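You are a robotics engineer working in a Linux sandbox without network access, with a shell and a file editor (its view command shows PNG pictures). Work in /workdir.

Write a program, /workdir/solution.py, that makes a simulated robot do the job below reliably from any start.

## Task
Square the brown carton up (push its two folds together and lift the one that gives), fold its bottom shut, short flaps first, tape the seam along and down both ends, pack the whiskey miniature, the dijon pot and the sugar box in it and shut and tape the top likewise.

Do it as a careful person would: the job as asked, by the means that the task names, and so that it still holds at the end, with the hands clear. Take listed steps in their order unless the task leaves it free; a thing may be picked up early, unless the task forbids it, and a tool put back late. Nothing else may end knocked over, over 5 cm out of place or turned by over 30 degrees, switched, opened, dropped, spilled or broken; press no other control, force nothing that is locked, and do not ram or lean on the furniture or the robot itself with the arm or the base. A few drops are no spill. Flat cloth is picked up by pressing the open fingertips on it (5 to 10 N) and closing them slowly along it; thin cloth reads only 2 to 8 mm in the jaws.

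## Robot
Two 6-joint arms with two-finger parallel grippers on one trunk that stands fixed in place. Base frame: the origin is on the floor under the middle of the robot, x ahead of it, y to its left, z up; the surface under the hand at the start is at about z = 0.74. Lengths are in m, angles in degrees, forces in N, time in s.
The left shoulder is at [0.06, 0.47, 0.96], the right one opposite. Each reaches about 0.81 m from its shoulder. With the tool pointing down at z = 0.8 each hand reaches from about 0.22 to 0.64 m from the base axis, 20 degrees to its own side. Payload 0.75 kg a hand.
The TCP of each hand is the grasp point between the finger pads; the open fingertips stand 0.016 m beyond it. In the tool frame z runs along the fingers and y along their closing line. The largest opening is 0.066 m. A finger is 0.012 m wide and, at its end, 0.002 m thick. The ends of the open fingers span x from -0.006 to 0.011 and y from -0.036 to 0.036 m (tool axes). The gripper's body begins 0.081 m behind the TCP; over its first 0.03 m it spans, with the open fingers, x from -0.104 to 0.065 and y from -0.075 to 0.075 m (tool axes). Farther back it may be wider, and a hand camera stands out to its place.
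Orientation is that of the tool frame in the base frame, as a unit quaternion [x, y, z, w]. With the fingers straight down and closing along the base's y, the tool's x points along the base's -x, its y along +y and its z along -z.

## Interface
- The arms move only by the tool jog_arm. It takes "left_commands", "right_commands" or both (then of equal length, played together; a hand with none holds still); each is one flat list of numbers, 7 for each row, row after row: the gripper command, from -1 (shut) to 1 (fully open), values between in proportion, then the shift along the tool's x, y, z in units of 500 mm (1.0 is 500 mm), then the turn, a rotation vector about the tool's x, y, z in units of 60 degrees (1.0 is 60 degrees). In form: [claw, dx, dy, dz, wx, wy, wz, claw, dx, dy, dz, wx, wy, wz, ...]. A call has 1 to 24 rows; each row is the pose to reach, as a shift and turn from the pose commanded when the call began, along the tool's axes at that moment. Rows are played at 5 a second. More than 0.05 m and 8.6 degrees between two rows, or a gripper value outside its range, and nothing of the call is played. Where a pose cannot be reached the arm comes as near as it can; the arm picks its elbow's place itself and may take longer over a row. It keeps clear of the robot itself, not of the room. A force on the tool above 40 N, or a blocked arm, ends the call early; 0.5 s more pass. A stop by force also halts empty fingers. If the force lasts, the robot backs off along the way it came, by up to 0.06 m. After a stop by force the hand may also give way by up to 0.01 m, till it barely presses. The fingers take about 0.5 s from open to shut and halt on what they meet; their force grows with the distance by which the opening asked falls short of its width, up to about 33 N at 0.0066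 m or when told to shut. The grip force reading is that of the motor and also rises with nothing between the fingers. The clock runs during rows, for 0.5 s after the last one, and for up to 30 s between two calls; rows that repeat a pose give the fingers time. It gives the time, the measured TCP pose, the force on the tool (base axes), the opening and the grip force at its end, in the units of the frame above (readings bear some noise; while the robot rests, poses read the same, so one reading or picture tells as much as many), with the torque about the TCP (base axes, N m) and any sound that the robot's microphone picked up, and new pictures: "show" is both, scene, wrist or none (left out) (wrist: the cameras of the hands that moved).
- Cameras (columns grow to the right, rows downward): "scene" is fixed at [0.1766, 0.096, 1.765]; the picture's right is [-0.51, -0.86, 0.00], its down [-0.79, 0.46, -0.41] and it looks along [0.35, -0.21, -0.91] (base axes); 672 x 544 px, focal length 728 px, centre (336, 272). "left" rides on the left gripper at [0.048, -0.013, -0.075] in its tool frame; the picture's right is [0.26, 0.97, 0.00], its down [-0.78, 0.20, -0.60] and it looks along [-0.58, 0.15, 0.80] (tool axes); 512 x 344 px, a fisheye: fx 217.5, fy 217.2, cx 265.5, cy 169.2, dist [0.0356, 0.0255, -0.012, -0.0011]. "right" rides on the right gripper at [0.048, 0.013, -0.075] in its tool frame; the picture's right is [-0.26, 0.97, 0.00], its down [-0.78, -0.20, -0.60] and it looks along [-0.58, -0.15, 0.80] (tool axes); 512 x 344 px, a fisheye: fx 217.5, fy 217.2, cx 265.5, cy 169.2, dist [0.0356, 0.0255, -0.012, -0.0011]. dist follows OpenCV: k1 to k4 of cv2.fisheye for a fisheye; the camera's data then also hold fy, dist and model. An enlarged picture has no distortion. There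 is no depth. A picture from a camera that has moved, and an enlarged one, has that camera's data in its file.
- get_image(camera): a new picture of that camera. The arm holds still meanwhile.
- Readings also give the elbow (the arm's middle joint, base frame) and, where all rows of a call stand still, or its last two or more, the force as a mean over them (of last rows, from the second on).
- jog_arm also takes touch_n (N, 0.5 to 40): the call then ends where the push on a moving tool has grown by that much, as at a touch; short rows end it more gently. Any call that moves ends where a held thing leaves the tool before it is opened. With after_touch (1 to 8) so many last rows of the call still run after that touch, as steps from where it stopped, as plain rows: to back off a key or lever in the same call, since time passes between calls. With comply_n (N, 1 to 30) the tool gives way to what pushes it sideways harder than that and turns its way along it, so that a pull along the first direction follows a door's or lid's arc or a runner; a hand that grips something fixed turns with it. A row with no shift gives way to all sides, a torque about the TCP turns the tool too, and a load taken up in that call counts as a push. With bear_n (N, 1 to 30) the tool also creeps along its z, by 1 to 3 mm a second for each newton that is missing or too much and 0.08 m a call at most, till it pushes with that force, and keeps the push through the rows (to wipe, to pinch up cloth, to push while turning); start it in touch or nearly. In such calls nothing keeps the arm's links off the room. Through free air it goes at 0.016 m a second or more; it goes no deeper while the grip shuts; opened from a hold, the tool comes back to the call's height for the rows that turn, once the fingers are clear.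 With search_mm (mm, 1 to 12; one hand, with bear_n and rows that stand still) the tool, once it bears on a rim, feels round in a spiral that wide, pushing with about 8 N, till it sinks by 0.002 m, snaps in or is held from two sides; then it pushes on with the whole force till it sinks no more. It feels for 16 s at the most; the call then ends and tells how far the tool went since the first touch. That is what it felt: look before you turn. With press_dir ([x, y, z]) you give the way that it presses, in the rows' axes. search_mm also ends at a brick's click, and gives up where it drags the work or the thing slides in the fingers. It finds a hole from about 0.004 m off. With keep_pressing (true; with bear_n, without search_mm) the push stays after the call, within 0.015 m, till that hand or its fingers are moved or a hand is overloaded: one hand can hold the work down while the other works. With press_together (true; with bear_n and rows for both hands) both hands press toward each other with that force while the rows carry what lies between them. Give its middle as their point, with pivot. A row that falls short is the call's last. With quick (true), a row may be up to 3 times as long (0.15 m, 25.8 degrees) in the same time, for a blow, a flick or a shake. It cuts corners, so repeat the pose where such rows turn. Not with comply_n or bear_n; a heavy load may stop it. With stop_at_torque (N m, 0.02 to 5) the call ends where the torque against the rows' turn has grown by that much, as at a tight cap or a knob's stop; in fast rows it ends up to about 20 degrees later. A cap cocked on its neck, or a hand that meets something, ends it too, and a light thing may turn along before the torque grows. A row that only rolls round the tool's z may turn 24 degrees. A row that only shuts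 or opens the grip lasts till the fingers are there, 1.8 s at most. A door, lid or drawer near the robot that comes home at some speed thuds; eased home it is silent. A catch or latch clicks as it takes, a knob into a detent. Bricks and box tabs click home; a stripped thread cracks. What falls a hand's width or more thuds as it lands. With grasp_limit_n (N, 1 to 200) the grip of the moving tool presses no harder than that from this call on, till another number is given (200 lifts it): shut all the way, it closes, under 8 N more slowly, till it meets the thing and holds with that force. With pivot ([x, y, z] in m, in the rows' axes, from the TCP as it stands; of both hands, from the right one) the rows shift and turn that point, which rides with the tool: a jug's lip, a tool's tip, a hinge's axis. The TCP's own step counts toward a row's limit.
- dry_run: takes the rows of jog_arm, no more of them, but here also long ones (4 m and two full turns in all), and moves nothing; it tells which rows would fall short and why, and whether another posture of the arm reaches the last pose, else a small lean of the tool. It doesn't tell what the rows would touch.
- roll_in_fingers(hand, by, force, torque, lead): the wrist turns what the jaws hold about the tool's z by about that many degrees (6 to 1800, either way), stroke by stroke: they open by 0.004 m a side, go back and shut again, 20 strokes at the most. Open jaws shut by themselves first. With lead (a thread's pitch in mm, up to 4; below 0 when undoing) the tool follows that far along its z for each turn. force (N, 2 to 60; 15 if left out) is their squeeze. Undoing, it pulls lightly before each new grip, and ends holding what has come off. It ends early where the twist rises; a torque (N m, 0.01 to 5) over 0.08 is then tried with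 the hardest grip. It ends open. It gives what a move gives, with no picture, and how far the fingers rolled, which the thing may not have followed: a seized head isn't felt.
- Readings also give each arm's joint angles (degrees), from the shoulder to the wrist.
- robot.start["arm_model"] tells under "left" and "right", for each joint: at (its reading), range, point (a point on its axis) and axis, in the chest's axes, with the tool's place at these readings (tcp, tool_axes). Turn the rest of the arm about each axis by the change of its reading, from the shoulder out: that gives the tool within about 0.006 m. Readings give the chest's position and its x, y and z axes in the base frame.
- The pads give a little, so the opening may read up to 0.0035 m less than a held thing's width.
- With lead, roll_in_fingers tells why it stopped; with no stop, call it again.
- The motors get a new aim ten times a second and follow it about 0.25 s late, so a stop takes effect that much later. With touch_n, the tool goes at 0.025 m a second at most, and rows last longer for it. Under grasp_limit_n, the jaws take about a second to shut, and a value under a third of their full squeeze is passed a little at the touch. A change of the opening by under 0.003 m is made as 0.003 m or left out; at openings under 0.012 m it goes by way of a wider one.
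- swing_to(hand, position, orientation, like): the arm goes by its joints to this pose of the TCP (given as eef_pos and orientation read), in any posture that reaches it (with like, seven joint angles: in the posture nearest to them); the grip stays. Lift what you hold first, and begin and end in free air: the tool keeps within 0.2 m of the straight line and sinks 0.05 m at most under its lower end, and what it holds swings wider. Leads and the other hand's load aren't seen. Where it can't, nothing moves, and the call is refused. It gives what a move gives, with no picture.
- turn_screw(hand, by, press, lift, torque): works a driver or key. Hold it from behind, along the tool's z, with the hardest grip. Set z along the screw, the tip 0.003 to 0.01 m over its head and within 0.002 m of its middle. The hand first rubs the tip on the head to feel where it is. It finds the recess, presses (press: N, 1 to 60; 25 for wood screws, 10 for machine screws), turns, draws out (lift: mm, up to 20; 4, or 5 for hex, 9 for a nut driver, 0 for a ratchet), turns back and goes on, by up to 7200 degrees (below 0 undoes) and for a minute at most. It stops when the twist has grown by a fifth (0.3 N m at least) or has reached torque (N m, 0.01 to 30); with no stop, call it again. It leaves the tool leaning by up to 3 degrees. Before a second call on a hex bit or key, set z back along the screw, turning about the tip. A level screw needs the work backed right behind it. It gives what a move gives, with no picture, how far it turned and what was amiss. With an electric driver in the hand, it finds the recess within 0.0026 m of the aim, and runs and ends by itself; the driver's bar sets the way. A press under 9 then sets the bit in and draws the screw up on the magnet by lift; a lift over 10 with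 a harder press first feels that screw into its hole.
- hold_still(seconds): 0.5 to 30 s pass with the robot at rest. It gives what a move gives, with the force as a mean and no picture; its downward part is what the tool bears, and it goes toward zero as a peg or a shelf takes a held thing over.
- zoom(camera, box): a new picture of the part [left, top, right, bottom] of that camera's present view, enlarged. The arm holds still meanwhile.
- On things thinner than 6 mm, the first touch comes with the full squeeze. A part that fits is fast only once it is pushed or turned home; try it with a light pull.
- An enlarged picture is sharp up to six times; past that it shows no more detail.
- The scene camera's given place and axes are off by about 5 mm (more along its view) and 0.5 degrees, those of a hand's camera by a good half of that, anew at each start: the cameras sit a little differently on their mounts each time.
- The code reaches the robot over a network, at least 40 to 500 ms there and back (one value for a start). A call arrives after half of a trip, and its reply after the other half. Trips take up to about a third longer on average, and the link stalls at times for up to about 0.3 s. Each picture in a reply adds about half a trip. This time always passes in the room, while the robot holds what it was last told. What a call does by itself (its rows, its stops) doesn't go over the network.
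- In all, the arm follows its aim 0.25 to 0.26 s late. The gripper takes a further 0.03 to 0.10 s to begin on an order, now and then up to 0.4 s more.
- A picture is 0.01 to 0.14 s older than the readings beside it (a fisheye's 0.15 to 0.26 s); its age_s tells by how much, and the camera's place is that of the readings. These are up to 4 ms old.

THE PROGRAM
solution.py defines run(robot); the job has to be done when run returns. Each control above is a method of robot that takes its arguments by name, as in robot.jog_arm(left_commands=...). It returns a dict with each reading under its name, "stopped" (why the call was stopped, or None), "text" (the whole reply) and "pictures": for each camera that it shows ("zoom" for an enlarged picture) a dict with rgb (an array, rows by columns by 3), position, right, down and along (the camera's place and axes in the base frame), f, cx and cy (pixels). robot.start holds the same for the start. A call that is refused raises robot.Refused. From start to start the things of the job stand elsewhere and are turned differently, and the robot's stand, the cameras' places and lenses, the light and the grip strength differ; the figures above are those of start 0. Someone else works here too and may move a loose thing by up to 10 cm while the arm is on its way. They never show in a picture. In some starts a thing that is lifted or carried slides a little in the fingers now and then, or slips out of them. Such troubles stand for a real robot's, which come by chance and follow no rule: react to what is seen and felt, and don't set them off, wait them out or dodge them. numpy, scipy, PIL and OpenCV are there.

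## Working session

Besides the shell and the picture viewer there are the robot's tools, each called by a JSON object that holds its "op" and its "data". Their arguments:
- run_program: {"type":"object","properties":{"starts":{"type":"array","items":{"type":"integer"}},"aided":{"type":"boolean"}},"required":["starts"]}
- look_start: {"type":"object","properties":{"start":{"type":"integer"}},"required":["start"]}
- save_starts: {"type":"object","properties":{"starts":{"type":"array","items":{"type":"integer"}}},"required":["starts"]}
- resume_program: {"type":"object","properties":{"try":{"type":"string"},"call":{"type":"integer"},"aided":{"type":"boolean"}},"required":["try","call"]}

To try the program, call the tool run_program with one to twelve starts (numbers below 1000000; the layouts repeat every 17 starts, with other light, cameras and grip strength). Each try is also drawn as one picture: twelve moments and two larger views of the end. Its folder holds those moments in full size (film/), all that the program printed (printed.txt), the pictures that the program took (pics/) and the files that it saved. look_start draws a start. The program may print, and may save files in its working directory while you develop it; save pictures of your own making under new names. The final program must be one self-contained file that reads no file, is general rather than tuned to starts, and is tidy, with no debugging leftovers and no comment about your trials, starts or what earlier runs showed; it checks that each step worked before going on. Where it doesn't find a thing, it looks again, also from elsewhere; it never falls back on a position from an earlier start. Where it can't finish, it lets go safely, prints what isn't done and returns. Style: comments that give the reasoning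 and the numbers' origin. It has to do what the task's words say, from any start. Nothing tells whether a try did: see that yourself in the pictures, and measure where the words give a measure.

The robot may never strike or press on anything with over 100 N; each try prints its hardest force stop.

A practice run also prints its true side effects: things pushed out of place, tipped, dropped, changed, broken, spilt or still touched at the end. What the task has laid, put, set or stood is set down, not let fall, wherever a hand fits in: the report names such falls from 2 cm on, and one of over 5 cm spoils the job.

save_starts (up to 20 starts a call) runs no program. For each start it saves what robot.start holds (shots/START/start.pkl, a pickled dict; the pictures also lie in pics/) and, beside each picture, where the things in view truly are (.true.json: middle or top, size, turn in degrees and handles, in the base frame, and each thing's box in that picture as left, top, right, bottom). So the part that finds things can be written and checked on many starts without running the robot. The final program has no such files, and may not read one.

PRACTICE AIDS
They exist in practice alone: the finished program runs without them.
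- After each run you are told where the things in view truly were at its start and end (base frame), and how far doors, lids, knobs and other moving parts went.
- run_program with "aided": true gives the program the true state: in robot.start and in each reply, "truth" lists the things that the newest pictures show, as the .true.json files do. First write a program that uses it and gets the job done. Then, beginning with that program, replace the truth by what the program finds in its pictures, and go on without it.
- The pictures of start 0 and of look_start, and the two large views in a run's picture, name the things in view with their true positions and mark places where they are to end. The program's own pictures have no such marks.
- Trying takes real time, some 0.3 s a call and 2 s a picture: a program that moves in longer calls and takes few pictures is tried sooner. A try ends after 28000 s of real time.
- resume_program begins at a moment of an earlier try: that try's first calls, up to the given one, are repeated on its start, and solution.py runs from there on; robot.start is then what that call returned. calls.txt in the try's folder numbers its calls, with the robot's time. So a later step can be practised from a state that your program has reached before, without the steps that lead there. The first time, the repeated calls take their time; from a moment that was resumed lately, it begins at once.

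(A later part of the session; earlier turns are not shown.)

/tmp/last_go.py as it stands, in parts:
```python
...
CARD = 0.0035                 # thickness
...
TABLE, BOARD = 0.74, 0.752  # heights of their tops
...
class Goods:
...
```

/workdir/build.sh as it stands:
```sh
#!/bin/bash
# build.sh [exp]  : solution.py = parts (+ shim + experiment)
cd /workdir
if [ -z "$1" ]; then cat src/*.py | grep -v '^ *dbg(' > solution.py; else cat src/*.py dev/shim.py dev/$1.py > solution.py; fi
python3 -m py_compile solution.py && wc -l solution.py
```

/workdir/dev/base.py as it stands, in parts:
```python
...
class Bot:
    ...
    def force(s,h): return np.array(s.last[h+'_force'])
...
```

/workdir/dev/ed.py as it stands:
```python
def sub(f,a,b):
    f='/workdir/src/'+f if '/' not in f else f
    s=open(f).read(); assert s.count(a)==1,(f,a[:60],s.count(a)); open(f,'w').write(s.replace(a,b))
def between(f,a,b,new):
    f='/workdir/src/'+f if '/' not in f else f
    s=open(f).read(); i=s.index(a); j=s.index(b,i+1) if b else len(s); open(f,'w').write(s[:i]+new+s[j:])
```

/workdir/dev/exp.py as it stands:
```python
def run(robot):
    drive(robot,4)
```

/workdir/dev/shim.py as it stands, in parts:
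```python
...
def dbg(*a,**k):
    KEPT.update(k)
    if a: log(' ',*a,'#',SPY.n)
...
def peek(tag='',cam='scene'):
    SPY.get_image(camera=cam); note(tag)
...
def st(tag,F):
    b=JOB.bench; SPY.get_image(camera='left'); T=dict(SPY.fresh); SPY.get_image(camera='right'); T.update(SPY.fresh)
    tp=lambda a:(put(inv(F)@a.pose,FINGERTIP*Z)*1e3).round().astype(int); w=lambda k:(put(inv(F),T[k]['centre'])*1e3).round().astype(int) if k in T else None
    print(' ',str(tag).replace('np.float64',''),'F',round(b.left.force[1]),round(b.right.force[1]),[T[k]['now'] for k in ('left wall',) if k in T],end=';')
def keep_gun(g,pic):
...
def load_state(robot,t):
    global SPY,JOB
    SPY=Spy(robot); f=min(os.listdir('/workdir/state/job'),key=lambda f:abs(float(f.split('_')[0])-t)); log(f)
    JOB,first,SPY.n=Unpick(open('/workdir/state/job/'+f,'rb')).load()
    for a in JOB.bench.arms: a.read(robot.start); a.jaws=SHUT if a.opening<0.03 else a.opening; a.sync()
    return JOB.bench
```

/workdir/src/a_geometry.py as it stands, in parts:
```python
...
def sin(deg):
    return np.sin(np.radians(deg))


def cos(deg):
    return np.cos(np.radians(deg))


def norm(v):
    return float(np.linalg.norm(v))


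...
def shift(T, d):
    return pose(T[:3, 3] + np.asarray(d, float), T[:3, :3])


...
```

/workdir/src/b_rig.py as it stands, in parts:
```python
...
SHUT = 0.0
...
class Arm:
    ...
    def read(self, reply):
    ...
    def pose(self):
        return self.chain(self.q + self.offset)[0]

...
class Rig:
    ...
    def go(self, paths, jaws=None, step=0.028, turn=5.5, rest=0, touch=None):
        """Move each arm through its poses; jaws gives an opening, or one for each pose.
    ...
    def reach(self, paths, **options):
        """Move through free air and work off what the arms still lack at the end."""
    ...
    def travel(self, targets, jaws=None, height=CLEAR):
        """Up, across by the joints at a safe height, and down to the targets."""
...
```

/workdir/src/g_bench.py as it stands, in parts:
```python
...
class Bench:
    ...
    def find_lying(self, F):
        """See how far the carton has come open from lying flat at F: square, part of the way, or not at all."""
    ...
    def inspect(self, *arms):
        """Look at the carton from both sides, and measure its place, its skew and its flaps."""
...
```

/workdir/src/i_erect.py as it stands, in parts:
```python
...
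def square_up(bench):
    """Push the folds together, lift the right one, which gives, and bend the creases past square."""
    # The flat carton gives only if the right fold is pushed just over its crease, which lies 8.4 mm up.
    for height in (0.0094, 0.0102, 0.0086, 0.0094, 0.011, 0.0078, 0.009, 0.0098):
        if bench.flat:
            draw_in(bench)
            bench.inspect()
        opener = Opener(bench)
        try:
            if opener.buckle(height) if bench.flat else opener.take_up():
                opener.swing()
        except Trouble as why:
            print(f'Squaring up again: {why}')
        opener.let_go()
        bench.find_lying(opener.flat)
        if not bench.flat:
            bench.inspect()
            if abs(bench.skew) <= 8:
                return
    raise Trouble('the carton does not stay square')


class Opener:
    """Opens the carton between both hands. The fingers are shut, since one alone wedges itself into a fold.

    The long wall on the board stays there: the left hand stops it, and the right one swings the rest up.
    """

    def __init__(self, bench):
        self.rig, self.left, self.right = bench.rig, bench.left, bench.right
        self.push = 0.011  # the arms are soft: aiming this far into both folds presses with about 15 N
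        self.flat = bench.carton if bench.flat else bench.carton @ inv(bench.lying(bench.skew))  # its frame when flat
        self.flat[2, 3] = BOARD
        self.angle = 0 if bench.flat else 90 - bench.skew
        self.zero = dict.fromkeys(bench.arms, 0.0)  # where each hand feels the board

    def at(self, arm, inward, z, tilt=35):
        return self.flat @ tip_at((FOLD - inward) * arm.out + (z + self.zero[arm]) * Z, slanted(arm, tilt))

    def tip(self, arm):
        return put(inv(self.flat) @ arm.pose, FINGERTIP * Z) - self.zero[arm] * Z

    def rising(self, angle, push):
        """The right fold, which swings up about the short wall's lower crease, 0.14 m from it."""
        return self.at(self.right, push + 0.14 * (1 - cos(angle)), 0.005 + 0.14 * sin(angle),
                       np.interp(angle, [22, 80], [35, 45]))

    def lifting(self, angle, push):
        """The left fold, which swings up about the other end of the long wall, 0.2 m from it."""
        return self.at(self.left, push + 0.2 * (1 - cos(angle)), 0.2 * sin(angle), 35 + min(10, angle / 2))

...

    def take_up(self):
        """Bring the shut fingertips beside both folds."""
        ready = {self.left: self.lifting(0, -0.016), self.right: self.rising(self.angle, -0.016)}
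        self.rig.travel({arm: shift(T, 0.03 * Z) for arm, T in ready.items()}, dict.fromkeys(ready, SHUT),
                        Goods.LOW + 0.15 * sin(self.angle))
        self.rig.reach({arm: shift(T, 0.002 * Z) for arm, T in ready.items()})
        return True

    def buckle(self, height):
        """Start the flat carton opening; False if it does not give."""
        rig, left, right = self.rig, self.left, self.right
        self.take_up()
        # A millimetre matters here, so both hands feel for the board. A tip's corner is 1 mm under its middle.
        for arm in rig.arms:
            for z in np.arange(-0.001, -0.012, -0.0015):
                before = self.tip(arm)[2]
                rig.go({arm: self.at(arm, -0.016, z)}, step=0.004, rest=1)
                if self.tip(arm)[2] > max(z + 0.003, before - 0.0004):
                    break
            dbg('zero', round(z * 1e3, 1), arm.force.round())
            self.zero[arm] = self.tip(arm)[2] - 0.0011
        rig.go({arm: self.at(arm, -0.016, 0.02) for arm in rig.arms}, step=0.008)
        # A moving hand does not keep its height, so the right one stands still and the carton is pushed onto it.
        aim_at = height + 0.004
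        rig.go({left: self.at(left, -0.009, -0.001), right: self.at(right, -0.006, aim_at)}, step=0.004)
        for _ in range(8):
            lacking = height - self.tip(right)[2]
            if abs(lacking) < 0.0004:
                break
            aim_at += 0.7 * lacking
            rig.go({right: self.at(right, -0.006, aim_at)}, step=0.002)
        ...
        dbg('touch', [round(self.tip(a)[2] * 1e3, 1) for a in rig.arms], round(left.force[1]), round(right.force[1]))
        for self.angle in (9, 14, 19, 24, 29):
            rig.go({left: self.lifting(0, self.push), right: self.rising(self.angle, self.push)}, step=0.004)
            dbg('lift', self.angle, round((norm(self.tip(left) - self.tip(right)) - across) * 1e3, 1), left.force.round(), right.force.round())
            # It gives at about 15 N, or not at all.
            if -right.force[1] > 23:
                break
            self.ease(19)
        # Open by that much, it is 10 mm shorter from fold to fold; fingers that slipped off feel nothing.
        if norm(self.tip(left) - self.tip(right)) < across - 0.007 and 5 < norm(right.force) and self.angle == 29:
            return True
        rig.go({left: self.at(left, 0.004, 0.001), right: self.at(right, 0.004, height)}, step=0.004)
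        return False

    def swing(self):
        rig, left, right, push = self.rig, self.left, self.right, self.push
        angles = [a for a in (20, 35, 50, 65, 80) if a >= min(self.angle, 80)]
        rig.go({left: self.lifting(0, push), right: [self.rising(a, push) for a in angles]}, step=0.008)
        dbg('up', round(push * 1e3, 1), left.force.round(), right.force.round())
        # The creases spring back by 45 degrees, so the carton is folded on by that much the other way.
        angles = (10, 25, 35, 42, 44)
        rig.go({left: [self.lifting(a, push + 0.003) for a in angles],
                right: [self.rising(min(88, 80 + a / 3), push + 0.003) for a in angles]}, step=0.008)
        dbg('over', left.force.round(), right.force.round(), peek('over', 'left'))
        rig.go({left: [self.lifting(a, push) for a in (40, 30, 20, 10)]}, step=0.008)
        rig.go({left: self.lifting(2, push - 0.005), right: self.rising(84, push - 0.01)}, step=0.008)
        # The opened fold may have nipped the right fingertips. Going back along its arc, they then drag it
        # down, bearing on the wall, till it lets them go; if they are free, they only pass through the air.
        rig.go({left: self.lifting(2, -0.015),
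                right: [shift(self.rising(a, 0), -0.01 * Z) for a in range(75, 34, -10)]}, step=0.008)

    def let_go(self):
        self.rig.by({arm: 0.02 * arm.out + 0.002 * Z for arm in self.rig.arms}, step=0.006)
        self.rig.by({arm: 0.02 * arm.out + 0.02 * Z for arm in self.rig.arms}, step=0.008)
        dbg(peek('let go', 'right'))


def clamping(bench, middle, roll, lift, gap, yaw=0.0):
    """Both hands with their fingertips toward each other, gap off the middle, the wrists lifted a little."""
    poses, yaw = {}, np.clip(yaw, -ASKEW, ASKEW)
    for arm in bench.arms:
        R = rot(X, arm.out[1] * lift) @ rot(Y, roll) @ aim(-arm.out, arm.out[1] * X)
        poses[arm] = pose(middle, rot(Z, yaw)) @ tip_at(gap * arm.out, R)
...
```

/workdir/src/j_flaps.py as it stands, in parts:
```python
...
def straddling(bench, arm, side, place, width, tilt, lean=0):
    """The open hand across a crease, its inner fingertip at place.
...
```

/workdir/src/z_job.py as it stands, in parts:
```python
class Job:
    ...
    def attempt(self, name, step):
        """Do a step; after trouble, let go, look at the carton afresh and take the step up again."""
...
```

```bash
cd /workdir && cat dev/ed.py && python3 - <<'E'
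exec(open('dev/ed.py').read())
f='src/i_erect.py'
sub(f,"""            if opener.buckle(height) if bench.flat else opener.take_up():
                opener.swing()
""","""            opener.take_up()
            if not bench.flat or opener.buckle(height):
                opener.swing()
""")
between(f,"class Opener:","    def __init__(self, bench):",'''class Opener:
    """Opens the carton between both hands.

    The long wall on the board stays there: the left hand stops it, and the right one swings the rest up. The
    fingers that push into a fold are shut, since one alone wedges itself in.
    """

    STRADDLE = 0.02  # the opening of the jaws when they have the right fold between them

''')
between(f,"    def lifting(self, angle, push):","    def lifting(self, angle, push):",'''    def straddling(self, angle, lift, push):
        """The same with a fingertip on each of the fold's walls, while the left fold is lifted by lift."""
        half, tilt = (angle + lift) / 2, min(90 + (lift - angle) / 2, 50 + angle / 2)
        depth = min(0.02, (self.STRADDLE / 2 * cos(half) - CARD) / sin(half))
        return self.at(self.right, push + 0.14 * (1 - cos(angle)) + depth * sin(tilt),
                       0.002 + 0.14 * sin(angle) - depth * cos(tilt), tilt)

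''') if False else sub(f,"    def lifting(self, angle, push):",'''    def straddling(self, angle, lift, push):
        """The same with a fingertip on each of the fold's walls, while the left fold is lifted by lift."""
        half, tilt = (angle + lift) / 2, min(90 + (lift - angle) / 2, 50 + angle / 2)
        depth = min(0.02, (self.STRADDLE / 2 * cos(half) - CARD) / sin(half))
        return self.at(self.right, push + 0.14 * (1 - cos(angle)) + depth * sin(tilt),
                       0.002 + 0.14 * sin(angle) - depth * cos(tilt), tilt)

    def lifting(self, angle, push):''')
s=open(f).read()
a=s.index("    def take_up(self):"); b=s.index("        # A moving hand does not keep its height")
s=s[:a]+'''    def take_up(self):
        """Bring the shut fingertips beside both folds."""
        rig = self.rig
        ready = {self.left: self.lifting(0, -0.016), self.right: self.rising(self.angle, -0.016)}
        rig.travel({arm: shift(T, 0.03 * Z) for arm, T in ready.items()}, dict.fromkeys(ready, SHUT),
                   Goods.LOW + 0.15 * sin(self.angle))
        rig.reach({arm: shift(T, 0.002 * Z) for arm, T in ready.items()})
        # A millimetre matters at the board, so the hands feel for it. A tip's corner is 1 mm under its middle.
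        for arm in [self.left] if self.angle else rig.arms:
            for z in np.arange(-0.001, -0.012, -0.0015):
                before = self.tip(arm)[2]
                rig.go({arm: self.at(arm, -0.016, z)}, step=0.004, rest=1)
                if self.tip(arm)[2] > max(z + 0.003, before - 0.0004):
                    break
            dbg('zero', round(z * 1e3, 1), arm.force.round())
            self.zero[arm] = self.tip(arm)[2] - 0.0011

    def buckle(self, height):
        """Open the flat carton so far that it stays part open; False if it does not give."""
        rig, left, right = self.rig, self.left, self.right
        rig.go({arm: self.at(arm, -0.016, 0.02) for arm in rig.arms}, step=0.008)
'''+s[b:]
a=s.index("        # Open by that much, it is 10 mm"); b=s.index("    def let_go(self):")
s=s[:a]+'''        # Open by that much, it is 10 mm shorter from fold to fold; fingers that slipped off feel nothing.
        if norm(self.tip(left) - self.tip(right)) > across - 0.007 or norm(right.force) < 5 or self.angle < 29:
            rig.go({left: self.at(left, 0.004, 0.001), right: self.at(right, 0.004, height)}, step=0.004)
            return False
        # The creases spring back by 45 degrees. The right tips go back with them: above 55 the fold may nip them.
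        rig.go({right: [self.rising(a, self.push) for a in (35, 50, 65, 80)]}, step=0.008)
        dbg('up', round(self.push * 1e3, 1), left.force.round(), right.force.round(), peek('up', 'left'))
        self.angle = 40
        rig.go({left: self.lifting(0, 0.002), right: [self.rising(a, (a - 40) / 40 * self.push) for a in (70, 55, 40)]},
               step=0.008)
        dbg('back', left.force.round(), right.force.round(), peek('back', 'left'))
        rig.go({right: self.rising(self.angle, -0.025)}, step=0.008)
        return True

    def swing(self):
        """Take the right fold between the fingertips, and bend the creases past square by what they spring back."""
        rig, left, right, push = self.rig, self.left, self.right, 0.01
        rig.go({left: self.lifting(0, 0.002), right: self.straddling(self.angle, 0, -0.045)}, {right: 0.05})
        rig.go({right: [self.straddling(self.angle, 0, 0)] * 4}, {right: np.linspace(0.05, self.STRADDLE, 4)},
               step=0.01, rest=1)
        dbg('straddle', left.force.round(), right.force.round(), right.opening, peek('straddle', 'left'))
        angles = [a for a in (25, 35, 50, 65, 80) if a >= min(self.angle, 80)]
        rig.go({left: self.lifting(0, push), right: [self.straddling(a, 0, push) for a in angles]}, step=0.008)
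        dbg('up', left.force.round(), right.force.round(), right.opening, peek('up', 'left'))
        lifts = (10, 25, 35, 42, 44)
        rig.go({left: [self.lifting(a, push + 0.003) for a in lifts],
                right: [self.straddling(min(88, 80 + a / 3), a, push + 0.003) for a in lifts]}, step=0.008)
        dbg('over', left.force.round(), right.force.round(), right.opening, peek('over', 'left'))
        lifts = (40, 30, 20, 10)
        rig.go({left: [self.lifting(a, push) for a in lifts], right: [self.straddling(88, a, push) for a in lifts]},
               step=0.008)
        rig.go({left: self.lifting(2, push - 0.005), right: self.straddling(85, 2, -0.002)}, step=0.008)

'''+s[b:]
open(f,'w').write(s)
E
./build.sh exp
```

```text
def sub(f,a,b):
    f='/workdir/src/'+f if '/' not in f else f
    s=open(f).read(); assert s.count(a)==1,(f,a[:60],s.count(a)); open(f,'w').write(s.replace(a,b))
def between(f,a,b,new):
    f='/workdir/src/'+f if '/' not in f else f
    s=open(f).read(); i=s.index(a); j=s.index(b,i+1) if b else len(s); open(f,'w').write(s[:i]+new+s[j:])
2428 solution.py
```

{"op": "resume_program", "data": {"try": "123_start104", "call": 186, "aided": true}}

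```text
start 104: the program ran to its end; ended at 518 s after 120 calls; force stops 0; side effects: none; picture: runs/131_start104/film.png
truly, at the start (base frame, m): brown carton middle [0.321, -0.087, 0.754], turned -90.0 degrees; whiskey miniature middle [0.225, 0.2, 0.792], turned -15.0 degrees; brown carton inside top [0.277, -0.087, 0.825], turned -90.0 degrees; dijon pot middle [0.394, 0.209, 0.785], turned -51.0 degrees; sugar box middle [0.505, 0.086, 0.791], turned -151.0 degrees; brown carton left wall middle [0.321, -0.057, 0.76], turned to 2.0 degrees (shut 90.0, open 0.0); brown carton left top flap middle [0.404, -0.057, 0.76], turned to 0.0 degrees (shut 90.0, open 0.0); brown carton left bottom flap middle [0.239, -0.057, 0.76], turned to 0.0 degrees (shut 90.0, open 0.0); brown carton front bottom flap middle [0.235, -0.087, 0.754], turned to 0.0 degrees (shut 90.0, open 0.0); brown carton front top flap middle [0.408, -0.087, 0.754], turned to 0.0 degrees (shut 90.0, open 0.0); brown carton back bottom flap middle [0.236, -0.227, 0.763], turned to 0.0 degrees (shut 90.0, open 0.0); brown carton back wall middle [0.322, -0.227, 0.763], turned to 178.0 degrees (shut 90.0, open 0.0); grey packing board middle [0.347, -0.157, 0.746], turned -90.0 degrees; brown carton back top flap middle [0.408, -0.227, 0.763], turned to 0.0 degrees (shut 90.0, open 0.0)
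truly, at the end (base frame, m): brown carton middle [0.3, -0.042, 0.873], turned -89.0 degrees; whiskey miniature middle [0.32, 0.46, 0.78], turned -15.0 degrees; brown carton inside top [0.372, -0.041, 0.918], turned -89.0 degrees; dijon pot middle [0.433, 0.455, 0.773], turned -55.0 degrees; sugar box middle [0.555, 0.458, 0.779], turned -160.0 degrees; brown carton left bottom flap middle [0.371, 0.06, 0.956], turned to 0.0 degrees (shut 90.0, open 0.0); brown carton right bottom flap middle [0.373, -0.144, 0.956], turned to -0.0 degrees (shut 90.0, open 0.0); brown carton front bottom flap middle [0.3, -0.042, 0.96], turned to 0.1 degrees (shut 90.0, open 0.0); brown carton back bottom flap middle [0.444, -0.042, 0.96], turned to 0.0 degrees (shut 90.0, open 0.0); brown carton left wall middle [0.371, 0.06, 0.873], turned to 88.9 degrees (shut 90.0, open 0.0); brown carton right wall middle [0.373, -0.144, 0.873], turned to 88.9 degrees (shut 90.0, open 0.0); brown carton back wall middle [0.444, -0.042, 0.873], turned to 91.1 degrees (shut 90.0, open 0.0); brown carton left top flap middle [0.371, 0.06, 0.791], turned to 0.0 degrees (shut 90.0, open 0.0); brown carton right top flap middle [0.373, -0.144, 0.791], turned to -0.0 degrees (shut 90.0, open 0.0); brown carton front top flap middle [0.3, -0.042, 0.787], turned to 0.3 degrees (shut 90.0, open 0.0); brown carton back top flap middle [0.444, -0.042, 0.787], turned to 0.3 degrees (shut 90.0, open 0.0)
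truly, parts that move: brown carton left wall turns from 90 (shut) to 0 (open) degrees: 2 at the start, 2 to 135 on the way, 88.9 at the end; brown carton left top flap turns from 90 (shut) to 0 (open) degrees: 0 at the start, 0 to 0 on the way, 0 at the end; brown carton left bottom flap turns from 90 (shut) to 0 (open) degrees: 0 at the start, 0 to 0 on the way, 0 at the end; brown carton front bottom flap turns from 90 (shut) to 0 (open) degrees: 0 at the start, 0 to 0.1 on the way, 0.1 at the end; brown carton front top flap turns from 90 (shut) to 0 (open) degrees: 0 at the start, 0 to 0.3 on the way, 0.3 at the end; brown carton back bottom flap turns from 90 (shut) to 0 (open) degrees: 0 at the start, 0 to 0 on the way, 0 at the end; brown carton back wall turns from 90 (shut) to 0 (open) degrees: 178 at the start, 45 to 178 on the way, 91.1 at the end; brown carton back top flap turns from 90 (shut) to 0 (open) degrees: 0 at the start, 0 to 0.3 on the way, 0.3 at the end
D2#280 D3#306
```

```bash
cd /workdir && sed -E 's/np.float64//g; s/ (back|front|left|right)[BT]=-?[0-9]+//g; s/ (back|right)W=[0-9]+//g' runs/131_start104/log.txt | grep -vE "drag|press" | head -40 | cut -c1-170
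```

```text
  inspect l0.68 r0.71 s0.86 skew 0 [0, 0, 0, 0] # 218  leftW=2
  zero -5.5 [-8.  6. 11.] # 232
  zero -2.5 [-10.  -5.   9.] # 234
  set [(-2.2), (-0.2)] [(1.1), (9.2)] # 240
  touch [(0.9), (7.7)] 25 -12 # 241
  lift 9 -1.1 [-4. 20.  9.] [ -2. -18.  -6.] # 242
  lift 14 -2.6 [-2. 19.  9.] [ -1. -16.  -4.] # 243
  lift 19 -5.5 [-4. 19. 10.] [ -2. -18.  -1.] # 244
  lift 24 -8.6 [-2. 20.  9.] [ -4. -17.   0.] # 245
  lift 29 -12.9 [-1. 16.  7.] [ -1. -13.  -0.] # 246
  up # 248 true [ 0.372 -0.014  0.827] yaw 89.4 err [ -1. -44. -75.] -89.5 leftW=88
  up 8.9 [-2. 12.  2.] [ -9. -15.   3.] None # 248
  back # 250 true [ 0.368 -0.052  0.804] yaw -90.0 err [  4.  -5. -52.] 89.9 leftW=44
  back [ 7. -6. -5.] [ 2. -3.  7.] None # 250
  straddle # 254 true [ 0.37  -0.056  0.802] yaw -90.0 err [  2.  -1. -50.] 89.9 leftW=30
  straddle [6. 0. 0.] [-4. -5.  5.] 0.022 None # 254
  up # 257 true [ 0.374 -0.01   0.826] yaw -90.0 err [ -2. -47. -74.] 89.9 leftW=86
  up [-10.  24.  16.] [ -6. -16.   8.] 0.021 None # 257
  over # 260 true [ 0.375 -0.024  0.892] yaw 88.3 err [  -3.  -33. -140.] -88.3 leftW=135
  over [-4. 18. -7.] [ -1. -13.   9.] 0.0199 None # 260
  let go # 265 true [ 0.366 -0.043  0.825] yaw 88.3 err [  6. -14. -73.] -88.4 leftW=86
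  None # 265
  inspect l0.79 r0.83 s0.86 skew 4 [0, 0, 0, -3] # 279 true [ 0.366 -0.043  0.825] yaw 88.3 err [3. 0. 0.] 0.1 leftW=86
D2#280 t=470
  inspect l0.75 r0.81 s0.81 skew 1 [0, 0, 0, 0] # 305 true [ 0.372 -0.042  0.873] yaw -89.4 err [2. 1. 0.] 0.5 leftW=89
D3#306 t=518
```

```bash
cd /workdir && python3 - <<'E'
exec(open('dev/ed.py').read())
f='src/i_erect.py'
sub(f,"""        self.angle = 40
        rig.go({left: self.lifting(0, 0.002), right: [self.rising(a, (a - 40) / 40 * self.push) for a in (70, 55, 40)]},
               step=0.008)
""","""        rig.go({left: self.lifting(0, 0.002),
                right: [self.rising(a, (a - 40) / 40 * self.push) for a in (70, 55, 40)]}, step=0.008)
""")
sub(f,"""        rig.go({right: self.rising(self.angle, -0.025)}, step=0.008)
        return True
""","""        rig.go({right: self.rising(40, -0.025)}, step=0.008)
        self.angle = 44
        return True
""")
sub(f,"self.straddling(self.angle, 0, 0)] * 4}","self.straddling(self.angle, 0, -0.004)] * 4}")
open('dev/exp.py','w').write('''def run(robot):
    b=load_state(robot,295)
    b.board=b.board; F=pose([0.365,-0.125,BOARD])
    b.find_lying(F); b.inspect()
    JOB.attempt('sq',lambda:square_up(b)); peek('end')
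''')
E
./build.sh exp
```

```text
2431 solution.py
```

{"op": "resume_program", "data": {"try": "130_start104", "call": 303, "aided": true}}

```text
start 104: the program ran to its end; ended at 667 s after 57 calls; force stops 1, the hardest at 61 N; side effects: none; picture: runs/132_start104/film.png
truly, at the start (base frame, m): brown carton middle [0.321, -0.087, 0.754], turned -90.0 degrees; whiskey miniature middle [0.225, 0.2, 0.792], turned -15.0 degrees; brown carton inside top [0.277, -0.087, 0.825], turned -90.0 degrees; dijon pot middle [0.394, 0.209, 0.785], turned -51.0 degrees; sugar box middle [0.505, 0.086, 0.791], turned -151.0 degrees; brown carton left wall middle [0.321, -0.057, 0.76], turned to 2.0 degrees (shut 90.0, open 0.0); brown carton left top flap middle [0.404, -0.057, 0.76], turned to 0.0 degrees (shut 90.0, open 0.0); brown carton left bottom flap middle [0.239, -0.057, 0.76], turned to 0.0 degrees (shut 90.0, open 0.0); brown carton front bottom flap middle [0.235, -0.087, 0.754], turned to 0.0 degrees (shut 90.0, open 0.0); brown carton front top flap middle [0.408, -0.087, 0.754], turned to 0.0 degrees (shut 90.0, open 0.0); brown carton back bottom flap middle [0.236, -0.227, 0.763], turned to 0.0 degrees (shut 90.0, open 0.0); brown carton back wall middle [0.322, -0.227, 0.763], turned to 178.0 degrees (shut 90.0, open 0.0); grey packing board middle [0.347, -0.157, 0.746], turned -90.0 degrees; brown carton back top flap middle [0.408, -0.227, 0.763], turned to 0.0 degrees (shut 90.0, open 0.0)
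truly, at the end (base frame, m): whiskey miniature middle [0.32, 0.46, 0.78], turned -15.0 degrees; dijon pot middle [0.433, 0.455, 0.773], turned -55.0 degrees; sugar box middle [0.555, 0.458, 0.779], turned -160.0 degrees; brown carton back wall middle [0.363, -0.101, 0.897], turned to 89.2 degrees (shut 90.0, open 0.0); brown carton back bottom flap middle [0.277, -0.097, 0.897], turned to 0.0 degrees (shut 90.0, open 0.0); brown carton back top flap middle [0.449, -0.104, 0.897], turned to 0.0 degrees (shut 90.0, open 0.0); brown carton left wall middle [0.367, 0.0, 0.826], turned to 90.8 degrees (shut 90.0, open 0.0); brown carton right wall middle [0.359, -0.204, 0.826], turned to 90.8 degrees (shut 90.0, open 0.0); brown carton left bottom flap middle [0.284, 0.003, 0.826], turned to 0.0 degrees (shut 90.0, open 0.0); brown carton right bottom flap middle [0.276, -0.2, 0.826], turned to -0.0 degrees (shut 90.0, open 0.0); brown carton right top flap middle [0.441, -0.207, 0.826], turned to -0.0 degrees (shut 90.0, open 0.0); brown carton left top flap middle [0.449, -0.004, 0.826], turned to 0.0 degrees (shut 90.0, open 0.0); grey packing board middle [0.347, -0.157, 0.746], turned -90.0 degrees; brown carton front bottom flap middle [0.276, -0.1, 0.754], turned to 0.4 degrees (shut 90.0, open 0.0); red tape gun middle [0.347, -0.472, 0.781], turned 0.0 degrees; carton leaflet middle [0.671, -0.151, 0.873], turned -88.0 degrees
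truly, parts that move: brown carton left wall turns from 90 (shut) to 0 (open) degrees: 2 at the start, 2 to 135.1 on the way, 90.8 at the end; brown carton left top flap turns from 90 (shut) to 0 (open) degrees: 0 at the start, 0 to 0 on the way, 0 at the end; brown carton left bottom flap turns from 90 (shut) to 0 (open) degrees: 0 at the start, 0 to 0 on the way, 0 at the end; brown carton front bottom flap turns from 90 (shut) to 0 (open) degrees: 0 at the start, 0 to 0.4 on the way, 0.4 at the end; brown carton front top flap turns from 90 (shut) to 0 (open) degrees: 0 at the start, 0 to 0.7 on the way, 0.6 at the end; brown carton back bottom flap turns from 90 (shut) to 0 (open) degrees: 0 at the start, 0 to 0 on the way, 0 at the end; brown carton back wall turns from 90 (shut) to 0 (open) degrees: 178 at the start, 45 to 178 on the way, 89.2 at the end; brown carton back top flap turns from 90 (shut) to 0 (open) degrees: 0 at the start, 0 to 0 on the way, 0 at the end
```

```bash
cd /workdir && ./build.sh go
```

```text
2428 solution.py
```

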